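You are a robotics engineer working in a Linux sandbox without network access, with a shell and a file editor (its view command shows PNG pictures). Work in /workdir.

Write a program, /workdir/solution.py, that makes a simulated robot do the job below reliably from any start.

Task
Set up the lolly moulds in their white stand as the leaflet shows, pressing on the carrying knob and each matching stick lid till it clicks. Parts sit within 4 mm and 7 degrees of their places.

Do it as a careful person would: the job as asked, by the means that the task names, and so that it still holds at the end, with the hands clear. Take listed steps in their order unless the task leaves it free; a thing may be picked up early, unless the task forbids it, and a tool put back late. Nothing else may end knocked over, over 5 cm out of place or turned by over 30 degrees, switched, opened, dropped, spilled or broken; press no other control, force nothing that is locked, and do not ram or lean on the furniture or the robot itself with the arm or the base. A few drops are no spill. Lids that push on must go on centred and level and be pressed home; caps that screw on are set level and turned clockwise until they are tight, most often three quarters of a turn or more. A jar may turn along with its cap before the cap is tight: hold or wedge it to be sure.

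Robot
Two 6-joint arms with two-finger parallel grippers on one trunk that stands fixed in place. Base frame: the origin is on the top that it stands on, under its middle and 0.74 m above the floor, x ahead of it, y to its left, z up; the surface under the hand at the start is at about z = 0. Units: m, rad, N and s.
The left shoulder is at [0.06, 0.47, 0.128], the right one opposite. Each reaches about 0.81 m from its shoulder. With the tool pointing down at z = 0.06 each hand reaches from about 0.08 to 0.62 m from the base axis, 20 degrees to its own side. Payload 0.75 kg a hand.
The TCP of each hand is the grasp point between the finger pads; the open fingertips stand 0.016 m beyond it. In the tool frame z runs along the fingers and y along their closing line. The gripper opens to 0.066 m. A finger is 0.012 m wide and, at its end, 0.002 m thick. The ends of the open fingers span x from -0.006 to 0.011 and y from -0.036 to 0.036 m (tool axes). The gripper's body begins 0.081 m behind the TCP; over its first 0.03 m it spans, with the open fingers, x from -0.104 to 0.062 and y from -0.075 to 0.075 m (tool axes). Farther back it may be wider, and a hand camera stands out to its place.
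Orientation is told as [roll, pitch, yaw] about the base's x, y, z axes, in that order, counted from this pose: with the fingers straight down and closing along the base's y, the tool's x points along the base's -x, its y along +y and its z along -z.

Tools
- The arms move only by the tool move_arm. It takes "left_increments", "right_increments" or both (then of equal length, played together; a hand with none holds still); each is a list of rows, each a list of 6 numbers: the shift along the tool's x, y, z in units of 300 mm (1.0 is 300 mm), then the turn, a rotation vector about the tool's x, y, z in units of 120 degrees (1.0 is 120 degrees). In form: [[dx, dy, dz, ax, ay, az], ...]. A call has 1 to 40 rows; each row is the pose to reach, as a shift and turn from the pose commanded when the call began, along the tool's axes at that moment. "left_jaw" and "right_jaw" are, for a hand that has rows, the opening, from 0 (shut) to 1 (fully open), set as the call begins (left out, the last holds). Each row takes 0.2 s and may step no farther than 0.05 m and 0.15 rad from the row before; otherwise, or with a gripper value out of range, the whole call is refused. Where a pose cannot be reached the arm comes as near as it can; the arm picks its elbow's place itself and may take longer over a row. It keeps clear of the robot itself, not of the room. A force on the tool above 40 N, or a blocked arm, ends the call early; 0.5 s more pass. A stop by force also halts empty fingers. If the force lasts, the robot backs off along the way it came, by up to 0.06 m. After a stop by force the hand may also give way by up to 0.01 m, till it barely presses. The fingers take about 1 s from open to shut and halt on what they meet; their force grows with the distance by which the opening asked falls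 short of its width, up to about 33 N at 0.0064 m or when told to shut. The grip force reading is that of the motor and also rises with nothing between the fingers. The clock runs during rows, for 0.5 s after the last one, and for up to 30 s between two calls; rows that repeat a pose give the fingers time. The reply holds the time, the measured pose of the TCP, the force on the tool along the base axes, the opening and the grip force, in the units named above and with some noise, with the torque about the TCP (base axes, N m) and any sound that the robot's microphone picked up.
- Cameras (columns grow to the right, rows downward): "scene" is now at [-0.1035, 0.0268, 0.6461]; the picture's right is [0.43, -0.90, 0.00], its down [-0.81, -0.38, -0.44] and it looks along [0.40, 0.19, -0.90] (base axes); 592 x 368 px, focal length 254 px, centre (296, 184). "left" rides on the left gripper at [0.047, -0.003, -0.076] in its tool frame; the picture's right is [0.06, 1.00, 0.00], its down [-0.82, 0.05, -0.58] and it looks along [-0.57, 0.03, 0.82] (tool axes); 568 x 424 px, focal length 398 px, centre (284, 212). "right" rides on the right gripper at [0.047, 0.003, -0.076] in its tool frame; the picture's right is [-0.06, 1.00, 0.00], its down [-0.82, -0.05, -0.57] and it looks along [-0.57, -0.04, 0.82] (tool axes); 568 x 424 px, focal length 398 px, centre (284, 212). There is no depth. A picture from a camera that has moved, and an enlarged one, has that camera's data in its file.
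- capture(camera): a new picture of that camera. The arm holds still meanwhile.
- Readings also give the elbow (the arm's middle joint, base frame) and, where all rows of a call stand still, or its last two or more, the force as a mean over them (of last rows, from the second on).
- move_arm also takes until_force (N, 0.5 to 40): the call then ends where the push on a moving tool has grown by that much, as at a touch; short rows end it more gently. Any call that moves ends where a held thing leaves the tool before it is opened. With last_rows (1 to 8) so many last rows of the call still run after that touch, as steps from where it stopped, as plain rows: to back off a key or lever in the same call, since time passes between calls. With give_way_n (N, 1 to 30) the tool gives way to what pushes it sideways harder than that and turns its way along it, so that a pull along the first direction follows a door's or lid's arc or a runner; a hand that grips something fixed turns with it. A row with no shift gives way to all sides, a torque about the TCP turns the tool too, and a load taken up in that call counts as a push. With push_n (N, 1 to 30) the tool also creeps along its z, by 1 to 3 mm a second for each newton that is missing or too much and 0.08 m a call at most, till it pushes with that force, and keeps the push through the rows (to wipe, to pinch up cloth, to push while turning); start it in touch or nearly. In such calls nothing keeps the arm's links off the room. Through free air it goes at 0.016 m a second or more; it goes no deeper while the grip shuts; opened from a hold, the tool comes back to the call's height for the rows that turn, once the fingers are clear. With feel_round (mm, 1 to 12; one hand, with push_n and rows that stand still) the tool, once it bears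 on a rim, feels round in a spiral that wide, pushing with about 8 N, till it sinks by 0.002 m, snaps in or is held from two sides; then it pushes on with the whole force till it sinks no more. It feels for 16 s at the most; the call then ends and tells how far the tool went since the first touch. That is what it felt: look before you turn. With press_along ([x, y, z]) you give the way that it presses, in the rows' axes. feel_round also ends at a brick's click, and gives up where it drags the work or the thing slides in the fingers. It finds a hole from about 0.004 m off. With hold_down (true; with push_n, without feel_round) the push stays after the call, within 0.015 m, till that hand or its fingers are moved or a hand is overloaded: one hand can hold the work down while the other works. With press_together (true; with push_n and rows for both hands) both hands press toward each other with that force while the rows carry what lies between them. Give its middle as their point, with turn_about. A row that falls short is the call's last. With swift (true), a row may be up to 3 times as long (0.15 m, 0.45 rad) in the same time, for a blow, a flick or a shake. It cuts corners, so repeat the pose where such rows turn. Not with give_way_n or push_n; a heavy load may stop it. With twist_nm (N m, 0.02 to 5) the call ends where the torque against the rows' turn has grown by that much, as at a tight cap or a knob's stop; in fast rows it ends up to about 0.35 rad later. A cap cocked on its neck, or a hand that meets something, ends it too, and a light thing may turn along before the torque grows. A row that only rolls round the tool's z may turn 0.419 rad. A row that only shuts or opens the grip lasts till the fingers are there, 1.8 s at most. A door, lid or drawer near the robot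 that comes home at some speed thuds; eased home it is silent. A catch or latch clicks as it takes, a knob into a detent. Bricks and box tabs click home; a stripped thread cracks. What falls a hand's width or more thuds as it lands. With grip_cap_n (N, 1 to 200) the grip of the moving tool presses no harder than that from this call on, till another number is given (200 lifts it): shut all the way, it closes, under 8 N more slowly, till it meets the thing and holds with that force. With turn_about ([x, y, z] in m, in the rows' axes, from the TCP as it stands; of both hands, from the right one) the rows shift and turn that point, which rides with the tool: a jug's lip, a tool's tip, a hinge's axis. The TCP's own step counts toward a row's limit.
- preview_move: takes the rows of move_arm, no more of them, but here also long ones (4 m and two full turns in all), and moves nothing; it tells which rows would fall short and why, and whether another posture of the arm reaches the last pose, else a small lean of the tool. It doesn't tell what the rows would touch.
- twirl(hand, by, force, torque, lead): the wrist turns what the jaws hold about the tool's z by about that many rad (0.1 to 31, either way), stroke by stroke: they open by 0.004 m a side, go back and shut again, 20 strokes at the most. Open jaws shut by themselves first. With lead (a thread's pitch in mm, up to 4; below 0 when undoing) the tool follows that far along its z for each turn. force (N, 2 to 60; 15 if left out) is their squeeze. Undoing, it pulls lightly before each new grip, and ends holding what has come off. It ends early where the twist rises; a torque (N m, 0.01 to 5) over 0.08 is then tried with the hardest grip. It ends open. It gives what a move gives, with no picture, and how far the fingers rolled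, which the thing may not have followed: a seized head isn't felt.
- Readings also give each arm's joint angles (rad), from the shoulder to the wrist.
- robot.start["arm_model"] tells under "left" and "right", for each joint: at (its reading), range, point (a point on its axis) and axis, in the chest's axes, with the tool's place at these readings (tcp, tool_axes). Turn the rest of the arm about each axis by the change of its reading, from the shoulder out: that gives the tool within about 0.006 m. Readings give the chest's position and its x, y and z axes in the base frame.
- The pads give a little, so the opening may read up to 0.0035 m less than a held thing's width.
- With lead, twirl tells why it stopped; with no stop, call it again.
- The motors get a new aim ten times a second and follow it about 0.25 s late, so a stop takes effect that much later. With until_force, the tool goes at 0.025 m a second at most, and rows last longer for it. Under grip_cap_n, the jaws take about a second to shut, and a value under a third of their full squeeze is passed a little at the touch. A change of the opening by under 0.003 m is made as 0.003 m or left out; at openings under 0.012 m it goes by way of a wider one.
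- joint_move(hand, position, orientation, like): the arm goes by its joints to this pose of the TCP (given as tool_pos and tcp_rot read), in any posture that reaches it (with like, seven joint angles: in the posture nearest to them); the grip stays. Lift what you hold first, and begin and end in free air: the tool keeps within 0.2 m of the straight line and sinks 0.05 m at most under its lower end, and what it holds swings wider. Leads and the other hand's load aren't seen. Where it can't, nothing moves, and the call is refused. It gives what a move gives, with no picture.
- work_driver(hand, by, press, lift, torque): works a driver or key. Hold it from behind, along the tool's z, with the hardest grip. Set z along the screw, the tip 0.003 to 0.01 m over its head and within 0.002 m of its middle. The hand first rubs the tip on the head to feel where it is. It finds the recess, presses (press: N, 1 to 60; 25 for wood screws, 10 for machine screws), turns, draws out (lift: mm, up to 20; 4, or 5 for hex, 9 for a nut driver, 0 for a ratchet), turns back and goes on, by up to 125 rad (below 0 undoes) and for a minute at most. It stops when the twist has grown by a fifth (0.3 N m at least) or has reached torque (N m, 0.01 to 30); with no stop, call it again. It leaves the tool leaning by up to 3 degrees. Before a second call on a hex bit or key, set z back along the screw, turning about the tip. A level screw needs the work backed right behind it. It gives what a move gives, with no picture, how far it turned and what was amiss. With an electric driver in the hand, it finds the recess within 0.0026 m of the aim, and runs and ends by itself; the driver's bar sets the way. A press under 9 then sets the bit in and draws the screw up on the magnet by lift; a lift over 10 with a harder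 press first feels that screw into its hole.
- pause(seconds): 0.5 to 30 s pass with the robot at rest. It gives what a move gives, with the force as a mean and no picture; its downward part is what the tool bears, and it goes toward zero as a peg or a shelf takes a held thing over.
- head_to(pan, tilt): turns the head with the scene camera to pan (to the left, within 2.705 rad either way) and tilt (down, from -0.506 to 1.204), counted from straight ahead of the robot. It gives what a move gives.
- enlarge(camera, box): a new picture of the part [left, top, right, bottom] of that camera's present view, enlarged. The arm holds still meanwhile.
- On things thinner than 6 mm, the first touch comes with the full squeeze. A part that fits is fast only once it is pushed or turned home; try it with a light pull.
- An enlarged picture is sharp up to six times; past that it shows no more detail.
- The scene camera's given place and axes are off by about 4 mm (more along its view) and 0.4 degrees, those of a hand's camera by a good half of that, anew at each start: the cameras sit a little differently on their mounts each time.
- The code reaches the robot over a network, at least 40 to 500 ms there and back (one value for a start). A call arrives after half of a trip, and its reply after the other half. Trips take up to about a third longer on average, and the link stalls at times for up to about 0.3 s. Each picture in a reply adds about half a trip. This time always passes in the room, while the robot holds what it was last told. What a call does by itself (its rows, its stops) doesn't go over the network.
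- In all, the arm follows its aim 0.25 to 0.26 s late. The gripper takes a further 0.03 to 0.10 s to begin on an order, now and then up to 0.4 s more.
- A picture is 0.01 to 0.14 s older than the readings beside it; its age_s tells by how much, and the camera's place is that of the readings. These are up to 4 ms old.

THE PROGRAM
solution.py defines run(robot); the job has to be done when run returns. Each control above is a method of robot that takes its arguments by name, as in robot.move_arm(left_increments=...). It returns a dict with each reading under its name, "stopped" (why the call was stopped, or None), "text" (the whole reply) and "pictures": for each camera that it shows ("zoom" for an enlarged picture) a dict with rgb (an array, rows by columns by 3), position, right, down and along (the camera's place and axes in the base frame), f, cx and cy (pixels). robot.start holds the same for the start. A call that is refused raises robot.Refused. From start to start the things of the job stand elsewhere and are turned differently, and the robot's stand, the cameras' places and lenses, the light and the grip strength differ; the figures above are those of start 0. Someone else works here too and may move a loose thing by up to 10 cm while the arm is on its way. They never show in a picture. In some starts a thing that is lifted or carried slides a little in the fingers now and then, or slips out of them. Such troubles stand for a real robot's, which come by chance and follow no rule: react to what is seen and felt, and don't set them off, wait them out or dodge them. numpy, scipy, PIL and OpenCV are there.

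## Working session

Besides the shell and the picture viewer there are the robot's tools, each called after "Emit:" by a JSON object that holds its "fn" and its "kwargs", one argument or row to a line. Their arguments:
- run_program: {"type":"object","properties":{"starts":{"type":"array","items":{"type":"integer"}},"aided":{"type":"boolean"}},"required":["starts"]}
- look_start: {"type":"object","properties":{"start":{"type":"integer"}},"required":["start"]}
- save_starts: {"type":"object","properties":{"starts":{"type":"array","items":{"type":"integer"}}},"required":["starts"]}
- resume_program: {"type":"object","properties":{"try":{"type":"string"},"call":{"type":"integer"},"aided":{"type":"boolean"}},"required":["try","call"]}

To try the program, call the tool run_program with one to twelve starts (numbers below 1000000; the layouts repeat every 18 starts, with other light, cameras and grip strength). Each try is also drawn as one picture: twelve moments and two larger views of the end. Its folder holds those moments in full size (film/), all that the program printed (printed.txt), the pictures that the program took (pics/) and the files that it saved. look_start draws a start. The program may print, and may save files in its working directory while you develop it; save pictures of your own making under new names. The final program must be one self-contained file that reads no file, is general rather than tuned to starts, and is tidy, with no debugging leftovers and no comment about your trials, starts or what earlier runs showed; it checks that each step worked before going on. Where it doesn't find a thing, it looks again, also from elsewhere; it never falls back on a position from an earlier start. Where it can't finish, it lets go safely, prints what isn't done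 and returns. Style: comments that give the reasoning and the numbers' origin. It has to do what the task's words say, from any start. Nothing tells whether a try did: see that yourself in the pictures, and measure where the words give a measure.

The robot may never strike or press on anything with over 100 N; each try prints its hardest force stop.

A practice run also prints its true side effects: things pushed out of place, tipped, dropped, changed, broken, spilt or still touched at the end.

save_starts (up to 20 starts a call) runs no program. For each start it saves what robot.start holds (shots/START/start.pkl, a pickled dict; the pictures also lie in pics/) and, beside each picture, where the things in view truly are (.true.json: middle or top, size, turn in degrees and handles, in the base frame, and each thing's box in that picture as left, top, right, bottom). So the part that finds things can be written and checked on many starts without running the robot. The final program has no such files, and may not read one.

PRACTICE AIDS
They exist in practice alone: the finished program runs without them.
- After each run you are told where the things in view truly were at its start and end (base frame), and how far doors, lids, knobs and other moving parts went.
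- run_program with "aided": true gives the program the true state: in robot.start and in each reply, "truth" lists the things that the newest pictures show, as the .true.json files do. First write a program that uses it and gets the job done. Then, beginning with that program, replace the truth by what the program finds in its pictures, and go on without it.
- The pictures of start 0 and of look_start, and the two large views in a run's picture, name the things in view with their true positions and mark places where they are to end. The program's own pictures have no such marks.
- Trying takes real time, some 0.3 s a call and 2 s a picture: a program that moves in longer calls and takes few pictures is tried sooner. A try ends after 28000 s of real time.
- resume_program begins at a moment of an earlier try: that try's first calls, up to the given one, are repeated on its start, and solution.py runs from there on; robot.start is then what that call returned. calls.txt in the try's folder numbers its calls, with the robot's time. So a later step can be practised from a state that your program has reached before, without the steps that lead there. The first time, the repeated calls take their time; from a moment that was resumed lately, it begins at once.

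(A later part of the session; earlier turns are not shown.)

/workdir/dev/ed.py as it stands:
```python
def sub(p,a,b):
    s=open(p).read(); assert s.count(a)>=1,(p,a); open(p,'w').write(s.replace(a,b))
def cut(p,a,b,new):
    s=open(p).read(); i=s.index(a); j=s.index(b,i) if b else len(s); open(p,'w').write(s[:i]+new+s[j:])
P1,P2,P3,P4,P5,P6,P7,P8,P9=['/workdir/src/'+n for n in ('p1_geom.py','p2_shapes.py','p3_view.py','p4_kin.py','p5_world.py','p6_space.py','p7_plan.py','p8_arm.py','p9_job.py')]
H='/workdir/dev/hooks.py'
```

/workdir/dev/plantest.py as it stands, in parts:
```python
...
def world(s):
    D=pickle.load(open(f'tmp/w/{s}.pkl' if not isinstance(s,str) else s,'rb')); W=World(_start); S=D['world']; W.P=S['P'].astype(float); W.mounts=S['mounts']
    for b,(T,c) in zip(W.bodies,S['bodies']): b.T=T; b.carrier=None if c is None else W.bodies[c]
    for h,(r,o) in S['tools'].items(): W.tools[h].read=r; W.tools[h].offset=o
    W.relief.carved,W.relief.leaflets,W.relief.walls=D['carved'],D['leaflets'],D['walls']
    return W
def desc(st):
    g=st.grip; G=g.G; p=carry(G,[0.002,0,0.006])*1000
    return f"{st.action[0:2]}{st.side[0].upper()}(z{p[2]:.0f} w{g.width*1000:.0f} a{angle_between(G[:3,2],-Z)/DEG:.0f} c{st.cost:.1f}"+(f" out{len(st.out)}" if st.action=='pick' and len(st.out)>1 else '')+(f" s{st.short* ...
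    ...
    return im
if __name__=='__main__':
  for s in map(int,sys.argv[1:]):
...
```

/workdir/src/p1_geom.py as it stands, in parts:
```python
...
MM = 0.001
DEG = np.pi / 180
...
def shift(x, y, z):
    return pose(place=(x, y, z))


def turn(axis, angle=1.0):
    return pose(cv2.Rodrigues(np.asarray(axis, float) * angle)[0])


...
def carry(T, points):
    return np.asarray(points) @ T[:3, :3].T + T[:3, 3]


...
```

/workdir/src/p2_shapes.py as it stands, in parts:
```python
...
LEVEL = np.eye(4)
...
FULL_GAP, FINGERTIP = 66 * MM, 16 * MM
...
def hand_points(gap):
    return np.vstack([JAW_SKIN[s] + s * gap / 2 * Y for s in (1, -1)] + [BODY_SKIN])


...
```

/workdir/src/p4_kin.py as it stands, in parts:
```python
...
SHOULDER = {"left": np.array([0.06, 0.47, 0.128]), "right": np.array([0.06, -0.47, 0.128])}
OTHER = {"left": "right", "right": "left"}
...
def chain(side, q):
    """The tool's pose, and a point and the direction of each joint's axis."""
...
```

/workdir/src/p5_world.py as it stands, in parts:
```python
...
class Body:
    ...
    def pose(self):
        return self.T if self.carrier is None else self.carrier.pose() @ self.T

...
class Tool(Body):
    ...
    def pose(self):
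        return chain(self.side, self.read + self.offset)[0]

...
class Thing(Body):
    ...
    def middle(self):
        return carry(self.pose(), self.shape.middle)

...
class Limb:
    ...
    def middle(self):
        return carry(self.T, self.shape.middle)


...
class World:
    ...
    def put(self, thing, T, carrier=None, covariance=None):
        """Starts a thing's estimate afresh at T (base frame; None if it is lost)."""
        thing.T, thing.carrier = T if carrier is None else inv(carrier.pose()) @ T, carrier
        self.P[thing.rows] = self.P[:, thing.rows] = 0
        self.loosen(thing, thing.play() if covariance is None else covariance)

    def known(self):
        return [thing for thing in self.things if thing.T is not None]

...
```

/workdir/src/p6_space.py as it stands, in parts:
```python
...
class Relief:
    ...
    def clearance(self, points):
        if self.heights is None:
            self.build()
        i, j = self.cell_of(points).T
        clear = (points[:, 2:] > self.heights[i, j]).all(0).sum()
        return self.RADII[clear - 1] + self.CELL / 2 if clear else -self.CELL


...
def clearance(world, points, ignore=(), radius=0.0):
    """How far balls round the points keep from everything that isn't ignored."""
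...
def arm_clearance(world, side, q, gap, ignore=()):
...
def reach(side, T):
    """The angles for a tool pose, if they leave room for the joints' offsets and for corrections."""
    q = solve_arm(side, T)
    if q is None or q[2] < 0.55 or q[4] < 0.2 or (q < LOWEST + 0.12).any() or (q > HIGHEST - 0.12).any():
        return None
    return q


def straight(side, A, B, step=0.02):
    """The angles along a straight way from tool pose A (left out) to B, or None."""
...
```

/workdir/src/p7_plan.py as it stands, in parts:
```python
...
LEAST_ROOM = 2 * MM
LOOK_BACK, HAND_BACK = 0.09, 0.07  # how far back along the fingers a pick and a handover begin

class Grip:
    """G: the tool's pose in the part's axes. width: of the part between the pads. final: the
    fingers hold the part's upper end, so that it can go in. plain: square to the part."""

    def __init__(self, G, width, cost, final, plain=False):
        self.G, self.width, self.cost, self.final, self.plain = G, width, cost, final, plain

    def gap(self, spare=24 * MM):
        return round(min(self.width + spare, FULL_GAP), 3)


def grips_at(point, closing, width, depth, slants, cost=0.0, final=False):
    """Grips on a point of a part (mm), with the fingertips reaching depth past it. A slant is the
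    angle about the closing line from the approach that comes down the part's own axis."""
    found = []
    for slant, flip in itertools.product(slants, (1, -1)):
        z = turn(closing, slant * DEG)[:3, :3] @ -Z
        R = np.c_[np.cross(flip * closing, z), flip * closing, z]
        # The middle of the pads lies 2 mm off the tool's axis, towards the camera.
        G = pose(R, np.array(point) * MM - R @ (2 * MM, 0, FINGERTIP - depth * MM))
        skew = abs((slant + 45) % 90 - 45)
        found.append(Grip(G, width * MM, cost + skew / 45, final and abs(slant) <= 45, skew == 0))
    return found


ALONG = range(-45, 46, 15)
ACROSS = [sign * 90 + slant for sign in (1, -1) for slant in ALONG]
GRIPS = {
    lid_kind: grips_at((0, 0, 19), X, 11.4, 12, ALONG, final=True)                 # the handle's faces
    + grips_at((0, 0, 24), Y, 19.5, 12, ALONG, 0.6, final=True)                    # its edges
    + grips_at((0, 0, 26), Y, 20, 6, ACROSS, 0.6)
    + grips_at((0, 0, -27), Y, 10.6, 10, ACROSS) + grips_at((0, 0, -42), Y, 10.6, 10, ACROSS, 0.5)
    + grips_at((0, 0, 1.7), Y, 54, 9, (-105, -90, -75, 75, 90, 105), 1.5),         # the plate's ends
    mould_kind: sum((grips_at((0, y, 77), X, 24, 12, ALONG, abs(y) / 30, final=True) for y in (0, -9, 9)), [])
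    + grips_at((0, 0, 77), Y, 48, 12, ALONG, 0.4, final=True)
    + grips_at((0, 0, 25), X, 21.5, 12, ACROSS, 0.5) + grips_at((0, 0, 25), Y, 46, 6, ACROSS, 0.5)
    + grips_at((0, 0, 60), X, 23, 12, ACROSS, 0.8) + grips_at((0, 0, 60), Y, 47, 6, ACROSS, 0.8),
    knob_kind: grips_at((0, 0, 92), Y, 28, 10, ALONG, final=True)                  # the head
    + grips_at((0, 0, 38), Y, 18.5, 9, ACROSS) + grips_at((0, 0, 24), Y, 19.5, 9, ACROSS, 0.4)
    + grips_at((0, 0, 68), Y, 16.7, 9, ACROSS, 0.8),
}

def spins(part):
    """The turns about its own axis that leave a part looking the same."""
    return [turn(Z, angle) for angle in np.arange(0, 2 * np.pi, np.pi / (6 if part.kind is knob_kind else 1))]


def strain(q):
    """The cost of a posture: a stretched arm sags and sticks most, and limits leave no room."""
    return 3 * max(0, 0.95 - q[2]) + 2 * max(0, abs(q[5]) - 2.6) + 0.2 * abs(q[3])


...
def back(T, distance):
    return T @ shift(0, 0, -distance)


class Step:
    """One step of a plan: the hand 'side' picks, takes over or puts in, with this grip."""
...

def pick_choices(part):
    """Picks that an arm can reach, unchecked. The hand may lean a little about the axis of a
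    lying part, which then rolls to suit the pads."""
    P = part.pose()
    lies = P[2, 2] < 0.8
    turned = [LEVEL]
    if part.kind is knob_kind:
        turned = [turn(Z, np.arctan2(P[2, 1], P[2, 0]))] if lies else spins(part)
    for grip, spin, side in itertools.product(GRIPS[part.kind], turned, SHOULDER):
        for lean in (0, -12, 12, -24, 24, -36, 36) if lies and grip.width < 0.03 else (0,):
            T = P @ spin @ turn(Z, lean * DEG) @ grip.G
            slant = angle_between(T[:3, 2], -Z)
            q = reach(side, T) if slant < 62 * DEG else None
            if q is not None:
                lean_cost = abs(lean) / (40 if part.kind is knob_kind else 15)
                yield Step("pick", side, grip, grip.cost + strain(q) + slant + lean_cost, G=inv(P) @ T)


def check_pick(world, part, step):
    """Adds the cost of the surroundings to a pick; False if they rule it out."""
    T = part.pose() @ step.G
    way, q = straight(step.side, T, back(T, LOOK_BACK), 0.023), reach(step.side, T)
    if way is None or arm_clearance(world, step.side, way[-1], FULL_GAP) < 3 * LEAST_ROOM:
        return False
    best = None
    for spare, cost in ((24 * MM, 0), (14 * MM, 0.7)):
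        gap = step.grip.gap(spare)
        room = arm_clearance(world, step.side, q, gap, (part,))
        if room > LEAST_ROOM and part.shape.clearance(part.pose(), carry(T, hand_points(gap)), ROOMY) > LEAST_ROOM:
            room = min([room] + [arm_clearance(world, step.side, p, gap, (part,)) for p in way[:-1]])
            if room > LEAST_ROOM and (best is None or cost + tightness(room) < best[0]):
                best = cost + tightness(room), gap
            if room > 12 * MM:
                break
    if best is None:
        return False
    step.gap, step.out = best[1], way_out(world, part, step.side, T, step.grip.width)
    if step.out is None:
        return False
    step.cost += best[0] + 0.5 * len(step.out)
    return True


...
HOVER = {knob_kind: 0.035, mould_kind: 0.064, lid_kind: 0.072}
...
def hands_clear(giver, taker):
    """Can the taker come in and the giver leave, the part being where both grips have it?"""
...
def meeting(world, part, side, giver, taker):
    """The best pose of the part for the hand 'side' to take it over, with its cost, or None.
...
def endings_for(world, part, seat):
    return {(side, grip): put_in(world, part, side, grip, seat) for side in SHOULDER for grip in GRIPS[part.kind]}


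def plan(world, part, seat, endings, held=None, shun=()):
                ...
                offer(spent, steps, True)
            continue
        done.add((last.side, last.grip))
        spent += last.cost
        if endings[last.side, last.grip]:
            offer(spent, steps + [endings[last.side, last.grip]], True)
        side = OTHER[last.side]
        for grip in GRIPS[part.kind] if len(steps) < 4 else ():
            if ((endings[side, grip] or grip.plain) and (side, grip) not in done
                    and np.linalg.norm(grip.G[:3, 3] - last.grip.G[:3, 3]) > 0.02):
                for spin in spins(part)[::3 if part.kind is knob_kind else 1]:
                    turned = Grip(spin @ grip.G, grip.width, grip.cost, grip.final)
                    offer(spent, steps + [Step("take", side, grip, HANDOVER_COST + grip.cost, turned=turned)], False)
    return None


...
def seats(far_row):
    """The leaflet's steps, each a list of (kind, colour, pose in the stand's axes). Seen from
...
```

View /workdir/tmp/a.png

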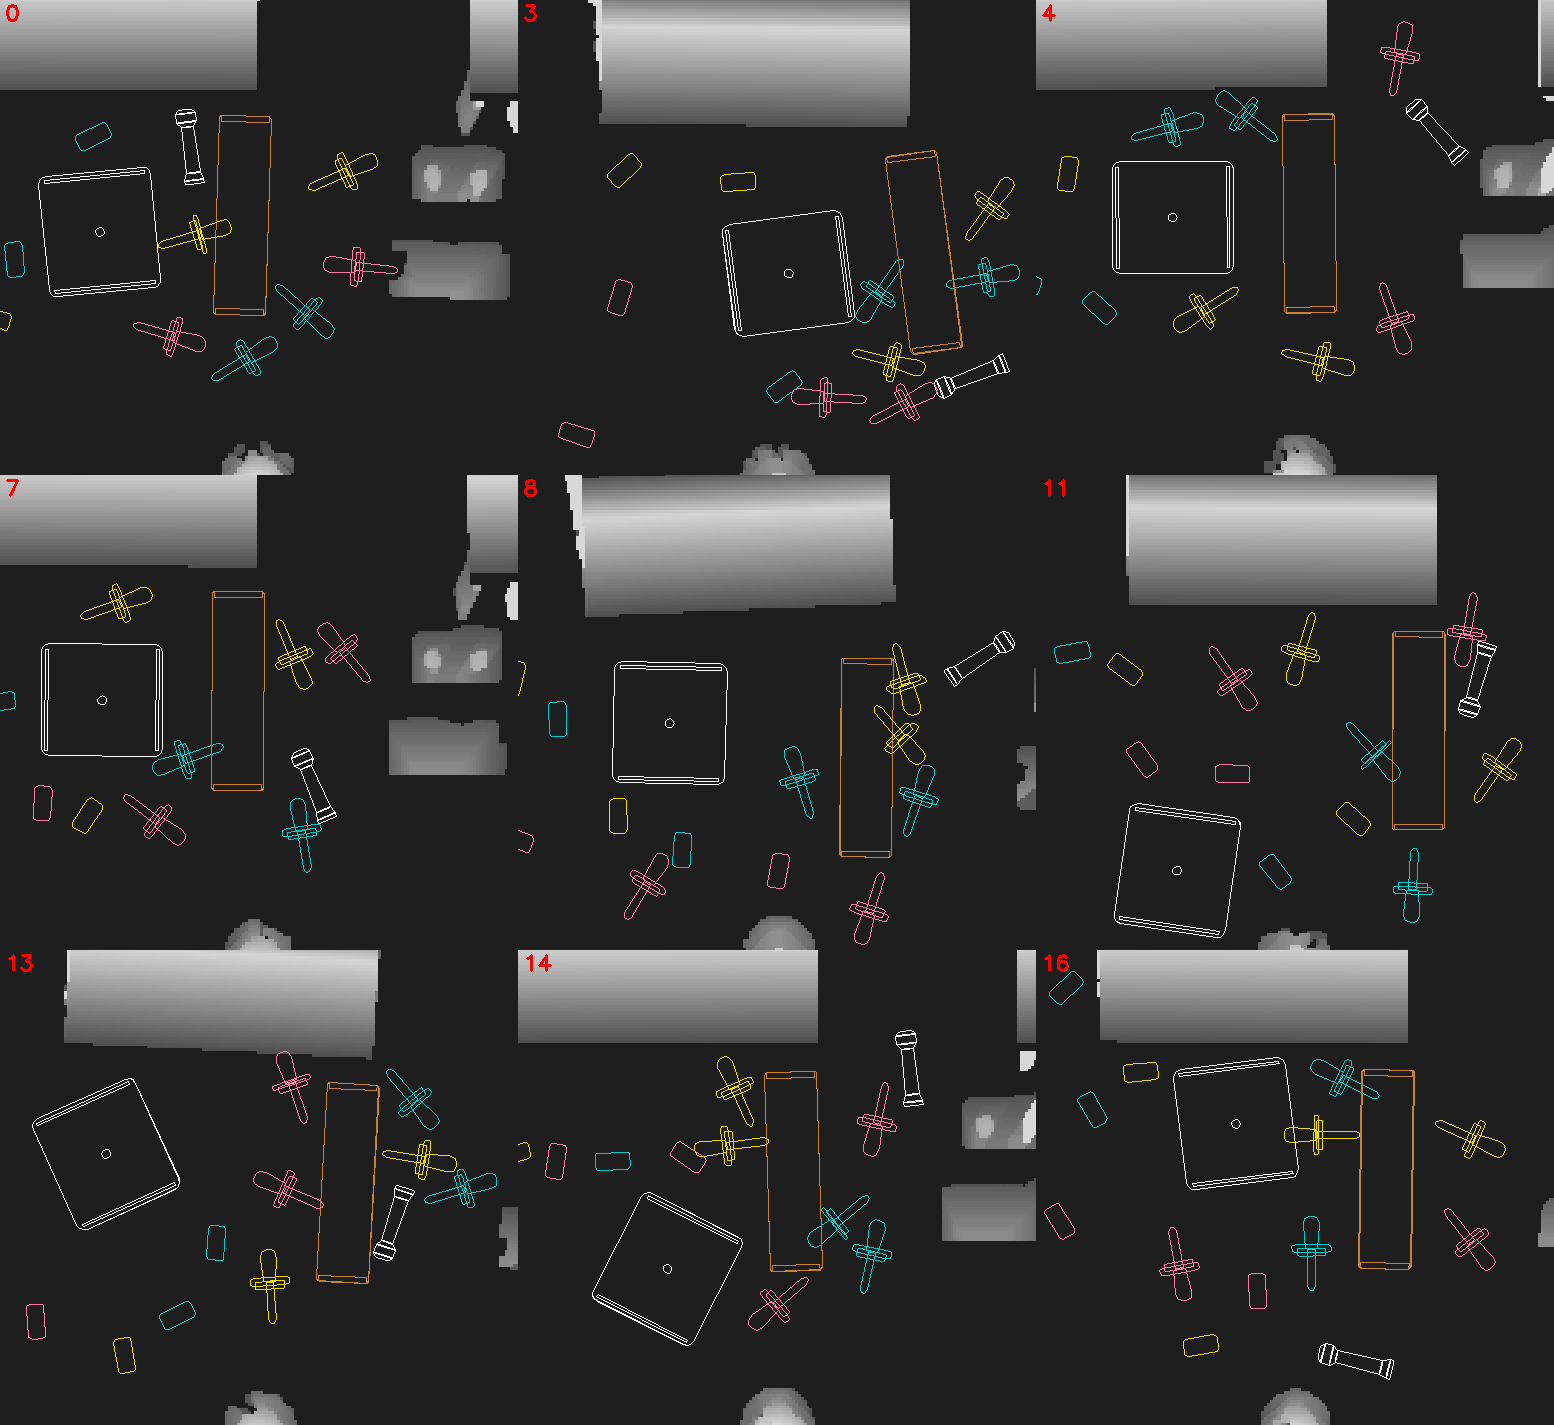

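```bash
cd /workdir; cat > dev/why.py <<'EOF'
import sys; sys.path[:0]=['dev']
from plantest import *
def fill(W,part,upto):
    S=W.stand.pose(); far=1 if (S[:3,1]@(S[:3,3]-SHOULDER['left']))>0 else -1
    for group in seats(far)[:upto]:
        for kind,col,T in group:
            l=[t for t in W.known() if t.kind is kind and t.colour==col and t.carrier is None and t is not part]
            if l: W.put(l[0],S@T,W.stand)
def blocker(W,side,q,gap,part):
    T=chain(side,q)[0]; pts=carry(T,hand_points(round(gap,3))); c={'relief':W.relief.clearance(pts),'top':3*pts[:,2].min()}
    for t in W.known():
        if t is not part: c[t.kind.name]=min(c.get(t.kind.name,1),t.shape.clearance(t.pose(),pts,0.02))
    k=min(c,key=c.get); a=arm_clearance(W,side,q,gap,(part,))
    return (k if c[k]<=a+1e-6 else 'link'),a
def why(W,part):
    res=collections.Counter(); best=[]
    for st in pick_choices(part):
        T=part.pose()@st.G; q=reach(st.side,T); k,a=blocker(W,st.side,q,st.grip.gap(14*MM),part)
        way=straight(st.side,T,back(T,LOOK_BACK),0.023)
        r='grasp:'+k if a<=LEAST_ROOM else 'noway' if way is None else 'ok' if check_pick(W,part,st) else 'out' if hasattr(st,'out') else 'approach'
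        res[st.side[0]+':'+r]+=1; st.out=[]; best.append((a,r,desc(st)))
    best.sort(key=lambda b:-b[0])
    return dict(res),[(round(a*1000,1),r,d) for a,r,d in best[:3]]
CASES=[(0,'knob',.46,.1),(0,'lid',.33,.09),(3,'lid',.26,-.14),(4,'lid',.5,.07),(7,'lid',.27,.1),(8,'lid',.3,-.17),(8,'lid',.38,-.18),(13,'knob',.28,-.19),(13,'lid',.47,-.05),(14,'lid',.46,.06),(16,'lid',.48,-.07)]
if __name__=='__main__':
  for s,kn,x,y in CASES:
    for upto in (0,5) if kn=='lid' else (0,):
        W=world(s); part=min((t for t in W.known() if t.kind.name==kn),key=lambda t:np.linalg.norm(t.middle()[:2]-(x,y))); fill(W,part,upto)
        print(s,kn,upto,*why(W,part))
EOF
export OMP_NUM_THREADS=1 OPENBLAS_NUM_THREADS=1; python3 dev/why.py; cat dev/handshape.py
```

```text
0 knob 0 {'l:grasp:top': 99, 'l:grasp:relief': 3, 'l:grasp:holder': 67, 'l:ok': 4, 'r:grasp:top': 39, 'r:grasp:holder': 9, 'l:grasp:mould': 1, 'l:grasp:lid': 2} [(np.float64(4.2), 'ok', 'piL(z68 w17 a90 c4.7)'), (np.float64(4.0), 'ok', 'piL(z68 w17 a90 c4.8)'), (np.float64(3.1), 'ok', 'piL(z38 w18 a90 c4.5)')]
0 lid 0 {'r:grasp:top': 68, 'r:grasp:holder': 44, 'l:grasp:holder': 55, 'l:grasp:stand': 47, 'l:grasp:top': 106, 'l:ok': 4} [(np.float64(6.4), 'ok', 'piL(z-27 w11 a90 c2.3)'), (np.float64(6.1), 'ok', 'piL(z-27 w11 a90 c2.5)'), (np.float64(2.6), 'ok', 'piL(z-27 w11 a90 c5.3)')]
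0 lid 5 {'r:grasp:top': 65, 'r:grasp:holder': 42, 'l:grasp:mould': 85, 'l:grasp:link': 14, 'l:grasp:top': 57, 'l:grasp:holder': 43, 'r:grasp:mould': 2, 'l:grasp:lid': 11, 'l:grasp:knob': 2, 'r:grasp:lid': 3} [(np.float64(-0.5), 'grasp:holder', 'piL(z-42 w11 a75 c1.2)'), (np.float64(-0.7), 'grasp:lid', 'piL(z-27 w11 a90 c0.0)'), (np.float64(-0.8), 'grasp:lid', 'piL(z-27 w11 a90 c0.4)')]
3 lid 0 {'l:grasp:top': 46, 'r:grasp:top': 86, 'r:grasp:holder': 147, 'r:grasp:stand': 32, 'l:grasp:mould': 5, 'r:grasp:mould': 5, 'l:grasp:stand': 22, 'l:grasp:lid': 1, 'r:grasp:lid': 1, 'l:grasp:holder': 21} [(np.float64(-2.0), 'grasp:stand', 'piL(z-27 w11 a75 c2.5)'), (np.float64(-2.0), 'grasp:stand', 'piR(z-27 w11 a75 c2.6)'), (np.float64(-2.0), 'grasp:holder', 'piR(z-27 w11 a105 c3.3)')]
3 lid 5 {'l:grasp:top': 40, 'r:grasp:top': 78, 'l:grasp:mould': 51, 'r:grasp:mould': 67, 'r:grasp:holder': 117, 'r:grasp:link': 8, 'l:grasp:link': 3, 'r:grasp:knob': 1, 'l:grasp:holder': 1} [(np.float64(-3.4), 'grasp:holder', 'piR(z1 w54 a105 c1.9)'), (np.float64(-3.5), 'grasp:holder', 'piR(z-27 w11 a90 c1.1)'), (np.float64(-3.6), 'grasp:holder', 'piR(z-27 w11 a105 c1.4)')]
4 lid 0 {'l:grasp:top': 39, 'l:grasp:holder': 31, 'l:grasp:relief': 11, 'l:grasp:link': 4, 'r:grasp:holder': 19, 'l:ok': 6, 'l:grasp:stand': 26, 'l:approach': 1} [(np.float64(11.5), 'ok', 'piL(z-27 w11 a75 c2.5)'), (np.float64(10.7), 'ok', 'piL(z-27 w11 a90 c2.1)'), (np.float64(9.3), 'ok', 'piL(z-42 w11 a60 c4.3)')]
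4 lid 5 {'l:grasp:top': 38, 'l:grasp:holder': 25, 'l:grasp:mould': 31, 'l:grasp:relief': 9, 'l:grasp:link': 4, 'l:grasp:lid': 10, 'r:grasp:holder': 17, 'r:grasp:lid': 2, 'l:approach': 1} [(np.float64(2.0), 'approach', 'piL(z-42 w11 a45 c4.4)'), (np.float64(2.0), 'grasp:relief', 'piL(z-27 w11 a60 c2.4)'), (np.float64(1.0), 'grasp:mould', 'piL(z-42 w11 a60 c2.9)')]
7 lid 0 {'l:grasp:top': 74, 'l:grasp:mould': 15, 'r:grasp:holder': 77, 'r:grasp:top': 18, 'l:grasp:holder': 116, 'r:grasp:stand': 2, 'l:grasp:stand': 40, 'l:approach': 2} [(np.float64(2.6), 'approach', 'piL(z-27 w11 a60 c3.5)'), (np.float64(2.4), 'approach', 'piL(z-27 w11 a60 c4.4)'), (np.float64(2.0), 'grasp:stand', 'piL(z-27 w11 a75 c0.9)')]
7 lid 5 {'l:grasp:top': 63, 'l:grasp:mould': 59, 'r:grasp:holder': 77, 'r:grasp:top': 18, 'l:grasp:holder': 108, 'r:grasp:stand': 2, 'l:grasp:stand': 2, 'l:grasp:link': 14, 'l:approach': 1} [(np.float64(2.4), 'approach', 'piL(z-27 w11 a60 c4.4)'), (np.float64(0.6), 'grasp:mould', 'piL(z-27 w11 a75 c0.9)'), (np.float64(0.3), 'grasp:holder', 'piL(z-27 w11 a75 c2.4)')]
8 lid 0 {'r:grasp:top': 52, 'r:grasp:holder': 157, 'r:grasp:link': 9, 'r:grasp:lid': 1, 'l:grasp:holder': 8} [(np.float64(0.5), 'grasp:holder', 'piR(z26 w20 a90 c1.0)'), (np.float64(-1.2), 'grasp:lid', 'piR(z28 w20 a60 c3.6)'), (np.float64(-2.5), 'grasp:holder', 'piR(z27 w20 a75 c2.6)')]
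8 lid 5 {'r:grasp:top': 52, 'r:grasp:holder': 158, 'r:grasp:link': 9, 'l:grasp:holder': 8} [(np.float64(1.8), 'grasp:holder', 'piR(z28 w20 a60 c3.6)'), (np.float64(0.5), 'grasp:holder', 'piR(z26 w20 a90 c1.0)'), (np.float64(-2.5), 'grasp:holder', 'piR(z27 w20 a75 c2.6)')]
8 lid 0 {'r:grasp:holder': 124, 'r:grasp:top': 34, 'r:grasp:link': 39, 'r:grasp:relief': 17, 'r:grasp:knob': 3, 'r:grasp:lid': 1} [(np.float64(-1.7), 'grasp:knob', 'piR(z-27 w11 a75 c3.1)'), (np.float64(-2.1), 'grasp:holder', 'piR(z-27 w11 a75 c2.1)'), (np.float64(-2.1), 'grasp:knob', 'piR(z-27 w11 a75 c3.1)')]
8 lid 5 {'r:grasp:holder': 128, 'r:grasp:top': 34, 'r:grasp:link': 39, 'r:grasp:relief': 17} [(np.float64(-0.2), 'grasp:holder', 'piR(z-27 w11 a75 c3.1)'), (np.float64(-1.7), 'grasp:holder', 'piR(z-27 w11 a60 c3.8)'), (np.float64(-1.8), 'grasp:holder', 'piR(z-27 w11 a75 c3.1)')]
13 knob 0 {'l:grasp:holder': 6, 'r:grasp:holder': 125, 'l:grasp:top': 38, 'r:grasp:top': 149, 'r:grasp:lid': 16} [(np.float64(1.6), 'grasp:holder', 'piR(z38 w18 a105 c1.1)'), (np.float64(1.4), 'grasp:top', 'piR(z38 w18 a105 c1.1)'), (np.float64(-0.1), 'grasp:lid', 'piR(z24 w20 a90 c0.9)')]
13 lid 0 {'l:approach': 3, 'l:grasp:top': 55, 'r:grasp:holder': 43, 'r:approach': 3, 'r:grasp:top': 84, 'l:grasp:lid': 1, 'r:grasp:lid': 1, 'l:ok': 5, 'r:ok': 3, 'r:grasp:relief': 6, 'l:grasp:relief': 4, 'l:grasp:holder': 1} [(np.float64(10.5), 'ok', 'piL(z25 w20 a105 c4.6)'), (np.float64(10.0), 'ok', 'piL(z26 w20 a90 c4.8)'), (np.float64(8.7), 'ok', 'piL(z25 w20 a105 c4.9)')]
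13 lid 5 {'l:approach': 4, 'l:grasp:top': 55, 'r:grasp:holder': 43, 'r:approach': 4, 'r:grasp:top': 84, 'l:ok': 5, 'r:ok': 3, 'r:grasp:relief': 6, 'l:grasp:relief': 4, 'l:grasp:holder': 1} [(np.float64(10.5), 'ok', 'piL(z25 w20 a105 c4.6)'), (np.float64(10.0), 'ok', 'piL(z26 w20 a90 c4.8)'), (np.float64(8.7), 'ok', 'piL(z25 w20 a105 c4.9)')]
14 lid 0 {'l:grasp:holder': 47, 'l:grasp:top': 28, 'r:grasp:top': 7, 'l:grasp:mould': 31, 'r:grasp:holder': 43, 'l:grasp:relief': 10, 'r:grasp:mould': 4, 'l:ok': 12, 'l:noway': 2, 'l:approach': 2} [(np.float64(13.7), 'approach', 'piL(z-27 w11 a60 c3.4)'), (np.float64(13.3), 'approach', 'piL(z-27 w11 a60 c4.4)'), (np.float64(11.6), 'ok', 'piL(z-27 w11 a75 c3.4)')]
14 lid 5 {'l:grasp:holder': 58, 'l:grasp:top': 29, 'r:grasp:top': 7, 'r:grasp:holder': 47, 'l:grasp:relief': 10, 'l:ok': 31, 'l:noway': 2, 'l:approach': 2} [(np.float64(16.3), 'ok', 'piL(z-42 w11 a60 c5.5)'), (np.float64(15.3), 'ok', 'piL(z-27 w11 a90 c4.1)'), (np.float64(15.3), 'ok', 'piL(z-27 w11 a90 c4.4)')]
16 lid 0 {'r:grasp:holder': 80, 'r:grasp:top': 24, 'l:grasp:top': 19, 'r:grasp:relief': 5, 'l:grasp:holder': 12, 'l:grasp:stand': 5, 'l:grasp:lid': 2, 'r:noway': 2} [(np.float64(9.3), 'noway', 'piR(z1 w54 a105 c2.7)'), (np.float64(6.6), 'noway', 'piR(z1 w54 a105 c2.9)'), (np.float64(0.4), 'grasp:holder', 'piR(z24 w20 a120 c1.6)')]
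16 lid 5 {'r:grasp:holder': 73, 'r:grasp:top': 23, 'l:grasp:top': 10, 'r:grasp:lid': 1, 'l:grasp:mould': 12, 'l:grasp:link': 12, 'r:grasp:relief': 5, 'r:grasp:mould': 7, 'l:grasp:holder': 4, 'r:noway': 2} [(np.float64(9.3), 'noway', 'piR(z1 w54 a105 c2.7)'), (np.float64(6.6), 'noway', 'piR(z1 w54 a105 c2.9)'), (np.float64(0.4), 'grasp:holder', 'piR(z24 w20 a120 c1.6)')]
import sys; sys.path[:0]=['dev']
from lib import *
g=33
parts=[np.array([(7,s*g,16),(-4.5,s*g,16),(7,s*(g+2),16),(-4.5,s*(g+2),16),(21,s*(g+3),-45),(-21,s*(g+3),-45),(21,s*(g+27),-45),(-21,s*(g+27),-45)]) for s in (-1,1)]
parts+=[box((-27,27),(s*(g+3),s*(g+34)),(-81,-45)) for s in (-1,1)]
parts+=[box((-22,22),(-75,75),(-125,-81)),box((-25,25),(-22,22),(-175,-125)),box((-104,-25),(-23,23),(-150,-85)),box((36,62),(-12,12),(-97,-72))]
ims=[]
for n,(rpy,err) in zip(('003','006','008'),(([0,0,np.pi/2],[.5,3.9,-2.2]),([0,0,0],[1.9,1.7,-2.5]),([0,0,-np.pi/2],[.5,1.6,-2]))):
    v=View(load(f'runs/005_start15/pics/{n}_zoom.png'))
    T=pose(Rotation.from_euler('xyz',np.array(rpy)+[0.014,0,0]).as_matrix()@TOOL_DOWN,np.array([.25,.15,.2])+np.array(err)*MM)
    im=(255*(canvas(v,1.5)/255.)**0.6).astype(np.uint8)
    for p in parts: draw(v,Shape([p*MM]),T,im)
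    ims.append(im[:,100:730])
save(ims,3,'tmp/b.png')
```

```bash
cd /workdir; cat > tmp/t1.py <<'EOF'
import sys; sys.path[:0]=['dev']
from why import *
for s in (11,16):
    W=world(s); S=W.stand.pose(); far=1 if (S[:3,1]@(S[:3,3]-SHOULDER['left']))>0 else -1
    for group in seats(far):
        group.sort(key=lambda g:-np.linalg.norm((S@g[2])[:3,3]-SHOULDER['left']))
        for kind,col,T in group:
            part=[t for t in W.known() if t.kind is kind and t.colour==col and t.carrier is None][0]
            E=endings_for(W,part,S@T); n=sum(e is not None for e in E.values())
            if n==0:
                res=collections.Counter()
                for side in SHOULDER:
                  for g in GRIPS[kind]:
                    for sp in spins(part) if g.final else ():
                        A=S@T@sp@g.G; q=reach(side,A)
                        if q is None: res[side+' unreach']+=1; continue
                        ways=[straight(side,A,shift(0,0,HOVER[kind])@A),straight(side,A,back(A,0.06))]
                        if None in ways: res[side+' noway']+=1; continue
                        k,a=min((blocker(W,side,p,g.gap(14*MM),part) for p in [q]+sum(ways,[])),key=lambda x:x[1]); res[side+' '+k]+=1
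                print(s,kind.name,col,(S@T)[:3,3],dict(res),W.relief.walls)
            W.put(part,S@T,W.stand)
for s,kn,x,y in [(0,'knob',.46,.1),(13,'lid',.47,-.05),(14,'lid',.46,.06)]:
    W=world(s); part=min((t for t in W.known() if t.kind.name==kn),key=lambda t:np.linalg.norm(t.middle()[:2]-(x,y))); fill(W,part,5 if kn=='lid' else 0)
    st=[p for p in pick_choices(part) if check_pick(W,part,p)]
    for p in st[:8]:
        ok=[]
        for g in GRIPS[part.kind]:
            for spin in spins(part)[::3 if kn=='knob' else 1]:
                t=Grip(spin@g.G,g.width,g.cost,g.final)
                if g.plain and hands_clear(p.grip,t): ok.append(('%.0f w%.0f'%(carry(g.G,[.002,0,.006])[2]*1e3,g.width*1e3),meeting(W,part,OTHER[p.side],p.grip,t) is not None))
        print(s,desc(p),sorted(set(ok)))
EOF
export OMP_NUM_THREADS=1 OPENBLAS_NUM_THREADS=1; python3 tmp/t1.py
```

```text
11 mould teal [0.07 0.21 0.01] {'left unreach': 24, 'left link': 60, 'left knob': 28, 'right knob': 12, 'right unreach': 98, 'right noway': 2} [np.float64(0.6800000000000003), np.float64(0.5850000000000002)]
11 lid teal [0.07 0.21 0.09] {'left unreach': 8, 'left link': 34, 'left knob': 14, 'right knob': 4, 'right unreach': 52} [np.float64(0.6800000000000003), np.float64(0.5850000000000002)]
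16 lid teal [0.47 0.05 0.09] {'left knob': 16, 'left unreach': 32, 'left noway': 8, 'right unreach': 48, 'right noway': 8} [np.float64(0.7350000000000003), np.float64(0.6250000000000002)]
0 piL(z38 w18 a90 c5.1) [('68 w17', False), ('92 w28', True)]
0 piL(z38 w18 a90 c4.5) [('68 w17', False), ('92 w28', True)]
0 piL(z68 w17 a90 c4.8) [('24 w20', False), ('38 w18', False), ('92 w28', True)]
0 piL(z68 w17 a90 c4.7) [('24 w20', False), ('38 w18', False), ('92 w28', True)]
13 piL(z25 w20 a105 c4.9) [('-27 w11', False), ('-42 w11', False)]
13 piR(z25 w20 a105 c4.8) [('-27 w11', False), ('-42 w11', False)]
13 piL(z25 w20 a105 c4.6) [('-27 w11', False), ('-42 w11', False), ('17 w11', True)]
13 piL(z25 w20 a105 c7.8) [('-27 w11', False), ('-42 w11', False), ('17 w11', True)]
13 piR(z25 w20 a105 c7.3) [('-27 w11', False), ('-42 w11', False), ('17 w11', True)]
13 piL(z26 w20 a90 c4.8) [('-27 w11', False), ('-42 w11', False), ('2 w54', False)]
13 piL(z26 w20 a90 c6.5) [('-27 w11', False), ('-42 w11', False), ('2 w54', False)]
13 piR(z26 w20 a90 c5.2) [('-27 w11', False), ('-42 w11', False), ('2 w54', False)]
14 piL(z-27 w11 a120 c7.1) [('17 w11', True), ('2 w54', False), ('22 w20', True), ('26 w20', False)]
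14 piL(z-27 w11 a120 c5.2) [('17 w11', True), ('2 w54', False), ('22 w20', True), ('26 w20', False)]
14 piL(z-27 w11 a120 c7.7) [('17 w11', True), ('2 w54', False), ('22 w20', True), ('26 w20', False)]
14 piL(z-27 w11 a105 c4.0) [('17 w11', True), ('2 w54', False), ('22 w20', True), ('26 w20', False)]
14 piL(z-27 w11 a105 c4.0) [('17 w11', True), ('2 w54', False), ('22 w20', True), ('26 w20', False)]
14 piL(z-27 w11 a105 c4.9) [('17 w11', True), ('2 w54', False), ('22 w20', True), ('26 w20', False)]
14 piL(z-27 w11 a105 c4.0) [('17 w11', True), ('2 w54', False), ('22 w20', True), ('26 w20', False)]
14 piL(z-27 w11 a90 c4.1) [('17 w11', True), ('2 w54', False), ('22 w20', True), ('26 w20', False)]
```

```bash
cd /workdir; cat > tmp/e.py <<'EOF'
import sys; sys.path[:0]=['dev']
from ed import *
cut(P7,'class Grip:','def spins(part):','''class Grip:
    """G: the tool's pose in the part's axes. width: of the part between the pads. final: the
    fingers hold the part's upper end, so that it can go in. point: the place between the pads."""

    def __init__(self, G, width, cost=0.0, final=False, point=None):
        self.G, self.width, self.cost, self.final, self.point = G, width, cost, final, point

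    def gap(self, spare=24 * MM):
        return round(min(self.width + spare, FULL_GAP), 3)


def grips_at(point, closing, width, depth, slants, cost=0.0, final=False, approach=-Z):
    """Grips on a point of a part (mm), with the fingertips reaching depth past it. A slant is
    an angle about the closing line, counted from the given approach."""
    found, point = [], np.array(point) * MM
    for slant, flip in itertools.product(slants, (1, -1)):
        z = turn(closing, slant * DEG)[:3, :3] @ approach
        R = np.c_[np.cross(flip * closing, z), flip * closing, z]
        # The middle of the pads lies 2 mm off the tool's axis, towards the camera.
        G = pose(R, point - R @ (2 * MM, 0, FINGERTIP - depth * MM))
        skew = abs((slant + 45) % 90 - 45)
        found.append(Grip(G, width * MM, cost + skew / 45, final and abs(slant) <= 45, point))
    return found


ALONG = range(-45, 46, 15)
ACROSS = [sign * 90 + slant for sign in (1, -1) for slant in ALONG]
ENDWISE = np.arange(-5, 6) * 22.5
GRIPS = {
    lid_kind: grips_at((0, 0, 19), X, 11.4, 12, ALONG, final=True)                 # the handle's faces
    + grips_at((0, 0, 24), Y, 19.5, 12, ALONG, 0.6, final=True)                    # its edges
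    + grips_at((0, 0, 26), Y, 20, 6, ACROSS, 0.6) + grips_at((0, 0, 26), Y, 20, 2, ACROSS, 1.2)
    + grips_at((0, 0, -27), Y, 10.6, 10, ACROSS) + grips_at((0, 0, -42), Y, 10.6, 10, ACROSS, 0.5)
    + grips_at((0, 18, -1.7), Z, 10.5, 3, ENDWISE, 0.8, approach=-Y)               # plate and plug, at either end
    + grips_at((0, -18, -1.7), Z, 10.5, 3, ENDWISE, 0.8, approach=Y)
    + grips_at((0, 0, 1.7), Y, 54, 9, (-105, -90, -75, 75, 90, 105), 1.5),         # the plate from end to end
    mould_kind: sum((grips_at((0, y, 77), X, 24, 12, ALONG, abs(y) / 30, final=True) for y in (0, -9, 9)), [])
    + grips_at((0, 0, 77), Y, 48, 12, ALONG, 0.4, final=True)
    + grips_at((0, 0, 25), X, 21.5, 12, ACROSS, 0.5) + grips_at((0, 0, 25), Y, 46, 6, ACROSS, 0.5)
    + grips_at((0, 0, 60), X, 23, 12, ACROSS, 0.8) + grips_at((0, 0, 60), Y, 47, 6, ACROSS, 0.8),
    knob_kind: grips_at((0, 0, 92), Y, 28, 10, ALONG, final=True)                  # the head
    + sum((grips_at((0, 0, z), Y, width, depth, ACROSS, cost + (9 - depth) / 5) for depth in (9, 4)
           for z, width, cost in ((38, 18.5, 0), (24, 19.5, 0.4), (54, 17.5, 0.4), (68, 16.7, 0.8))), []),
}


''')
cut(P7,'def pick_choices(part):','def check_pick','''def pick_choices(part):
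    """Picks that an arm can reach, unchecked. The hand may lean a little from square to a
    lying part, which then rolls to suit the pads."""
    P = part.pose()
    lies = P[2, 2] < 0.8
    turned = [LEVEL]
    if part.kind is knob_kind:
        turned = [turn(Z, np.arctan2(P[2, 1], P[2, 0]))] if lies else spins(part)
    for grip, spin in itertools.product(GRIPS[part.kind], turned):
        pivot = Y if abs(grip.G[2, 1]) > 0.5 else Z
        for lean in (0, -12, 12, -24, 24, -36, 36) if lies and grip.width < 0.03 else (0,):
            G = spin @ shift(*grip.point) @ turn(pivot, lean * DEG) @ shift(*-grip.point) @ grip.G
            slant = np.arccos(np.clip(-P[2] @ G[:, 2], -1, 1))
            for side in SHOULDER if slant < 62 * DEG else ():
                q = reach(side, P @ G)
                if q is not None:
                    lean_cost = abs(lean) / (40 if part.kind is knob_kind else 15)
                    yield Step("pick", side, grip, grip.cost + strain(q) + slant + lean_cost, G=G)


''')
sub(P7,'''            if ((endings[side, grip] or grip.plain) and (side, grip) not in done
                    and np.linalg.norm(grip.G[:3, 3] - last.grip.G[:3, 3]) > 0.02):
                for spin in spins(part)[::3 if part.kind is knob_kind else 1]:
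                    turned = Grip(spin @ grip.G, grip.width, grip.cost, grip.final)''','''            if ((endings[side, grip] or grip.cost < 1.2) and (side, grip) not in done
                    and np.linalg.norm(grip.G[:3, 3] - last.grip.G[:3, 3]) > 0.02):
                for spin in spins(part)[::2 if part.kind is knob_kind else 1]:
                    turned = Grip(spin @ grip.G, grip.width)''')
EOF
python3 tmp/e.py; export OMP_NUM_THREADS=1 OPENBLAS_NUM_THREADS=1; python3 dev/why.py | sed 's/np.float64//g; s/{.*}//' | cut -c1-200
```

```text
0 knob 0  [((8.8), 'ok', 'piL(z68 w17 a90 c3.9)'), ((8.6), 'ok', 'piL(z70 w17 a75 c4.2)'), ((8.4), 'ok', 'piL(z68 w17 a90 c4.0)')]
0 lid 0  [((6.4), 'ok', 'piL(z-27 w11 a90 c2.3)'), ((6.1), 'ok', 'piL(z-27 w11 a90 c2.5)'), ((2.6), 'ok', 'piL(z-27 w11 a90 c5.3)')]
0 lid 5  [((-0.5), 'grasp:holder', 'piL(z-42 w11 a75 c1.2)'), ((-0.7), 'grasp:lid', 'piL(z-27 w11 a90 c0.0)'), ((-0.8), 'grasp:lid', 'piL(z-27 w11 a90 c0.4)')]
3 lid 0  [((0.6), 'grasp:stand', 'piL(z-2 w10 a90 c3.4)'), ((0.6), 'grasp:stand', 'piR(z-2 w10 a90 c3.1)'), ((-0.3), 'grasp:lid', 'piR(z-2 w10 a90 c4.2)')]
3 lid 5  [((-2.6), 'grasp:mould', 'piR(z-2 w10 a90 c2.3)'), ((-2.6), 'grasp:mould', 'piL(z-2 w10 a90 c2.4)'), ((-2.7), 'grasp:stand', 'piL(z-2 w10 a90 c6.1)')]
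4 lid 0  [((12.8), 'ok', 'piL(z-2 w10 a90 c2.3)'), ((11.5), 'ok', 'piL(z-27 w11 a75 c2.5)'), ((10.7), 'ok', 'piL(z-27 w11 a90 c2.1)')]
4 lid 5  [((10.0), 'approach', 'piL(z-2 w10 a90 c1.8)'), ((6.0), 'noway', 'piL(z-2 w10 a90 c2.3)'), ((2.5), 'approach', 'piL(z-2 w10 a90 c2.5)')]
7 lid 0  [((10.5), 'approach', 'piL(z-2 w10 a90 c2.1)'), ((9.1), 'approach', 'piL(z-2 w10 a90 c2.1)'), ((5.1), 'ok', 'piL(z-2 w10 a90 c6.2)')]
7 lid 5  [((12.8), 'ok', 'piL(z-2 w10 a90 c5.1)'), ((10.9), 'ok', 'piL(z-2 w10 a90 c6.3)'), ((5.1), 'ok', 'piL(z-2 w10 a90 c6.2)')]
8 lid 0  [((8.7), 'noway', 'piR(z-2 w10 a90 c3.7)'), ((8.6), 'noway', 'piR(z-2 w10 a90 c3.7)'), ((6.1), 'approach', 'piR(z-2 w10 a90 c1.2)')]
8 lid 5  [((14.0), 'noway', 'piR(z-2 w10 a90 c3.7)'), ((14.0), 'noway', 'piR(z-2 w10 a90 c3.7)'), ((8.1), 'approach', 'piR(z-2 w10 a90 c2.8)')]
8 lid 0  [((16.3), 'ok', 'piR(z-2 w10 a90 c1.7)'), ((15.5), 'approach', 'piR(z-2 w10 a90 c1.9)'), ((14.9), 'approach', 'piR(z-2 w10 a90 c2.2)')]
8 lid 5  [((17.7), 'approach', 'piR(z-2 w10 a90 c2.2)'), ((16.3), 'ok', 'piR(z-2 w10 a90 c1.7)'), ((15.5), 'approach', 'piR(z-2 w10 a90 c1.9)')]
13 knob 0  [((10.3), 'ok', 'piR(z38 w18 a90 c3.4)'), ((10.0), 'ok', 'piR(z38 w18 a90 c3.5)'), ((9.3), 'ok', 'piR(z66 w17 a105 c4.8)')]
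13 lid 0  [((19.0), 'ok', 'piL(z-2 w10 a90 c3.3)'), ((19.0), 'ok', 'piL(z-2 w10 a90 c4.1)'), ((19.0), 'ok', 'piL(z-2 w10 a90 c2.3)')]
13 lid 5  [((19.0), 'ok', 'piL(z-2 w10 a90 c2.3)'), ((19.0), 'ok', 'piL(z-2 w10 a90 c3.7)'), ((19.0), 'ok', 'piL(z-2 w10 a90 c2.4)')]
14 lid 0  [((19.0), 'ok', 'piL(z-2 w10 a90 c2.3)'), ((19.0), 'noway', 'piL(z-2 w10 a90 c2.0)'), ((19.0), 'noway', 'piL(z-2 w10 a90 c2.0)')]
14 lid 5  [((19.0), 'ok', 'piL(z-2 w10 a90 c3.3)'), ((19.0), 'ok', 'piL(z-2 w10 a90 c4.1)'), ((19.0), 'ok', 'piL(z-2 w10 a90 c4.1)')]
16 lid 0  [((9.3), 'noway', 'piR(z1 w54 a105 c2.7)'), ((6.6), 'noway', 'piR(z1 w54 a105 c2.9)'), ((5.4), 'noway', 'piR(z24 w20 a105 c3.8)')]
16 lid 5  [((9.3), 'noway', 'piR(z1 w54 a105 c2.7)'), ((6.6), 'noway', 'piR(z1 w54 a105 c2.9)'), ((4.2), 'ok', 'piR(z22 w20 a120 c5.3)')]
```

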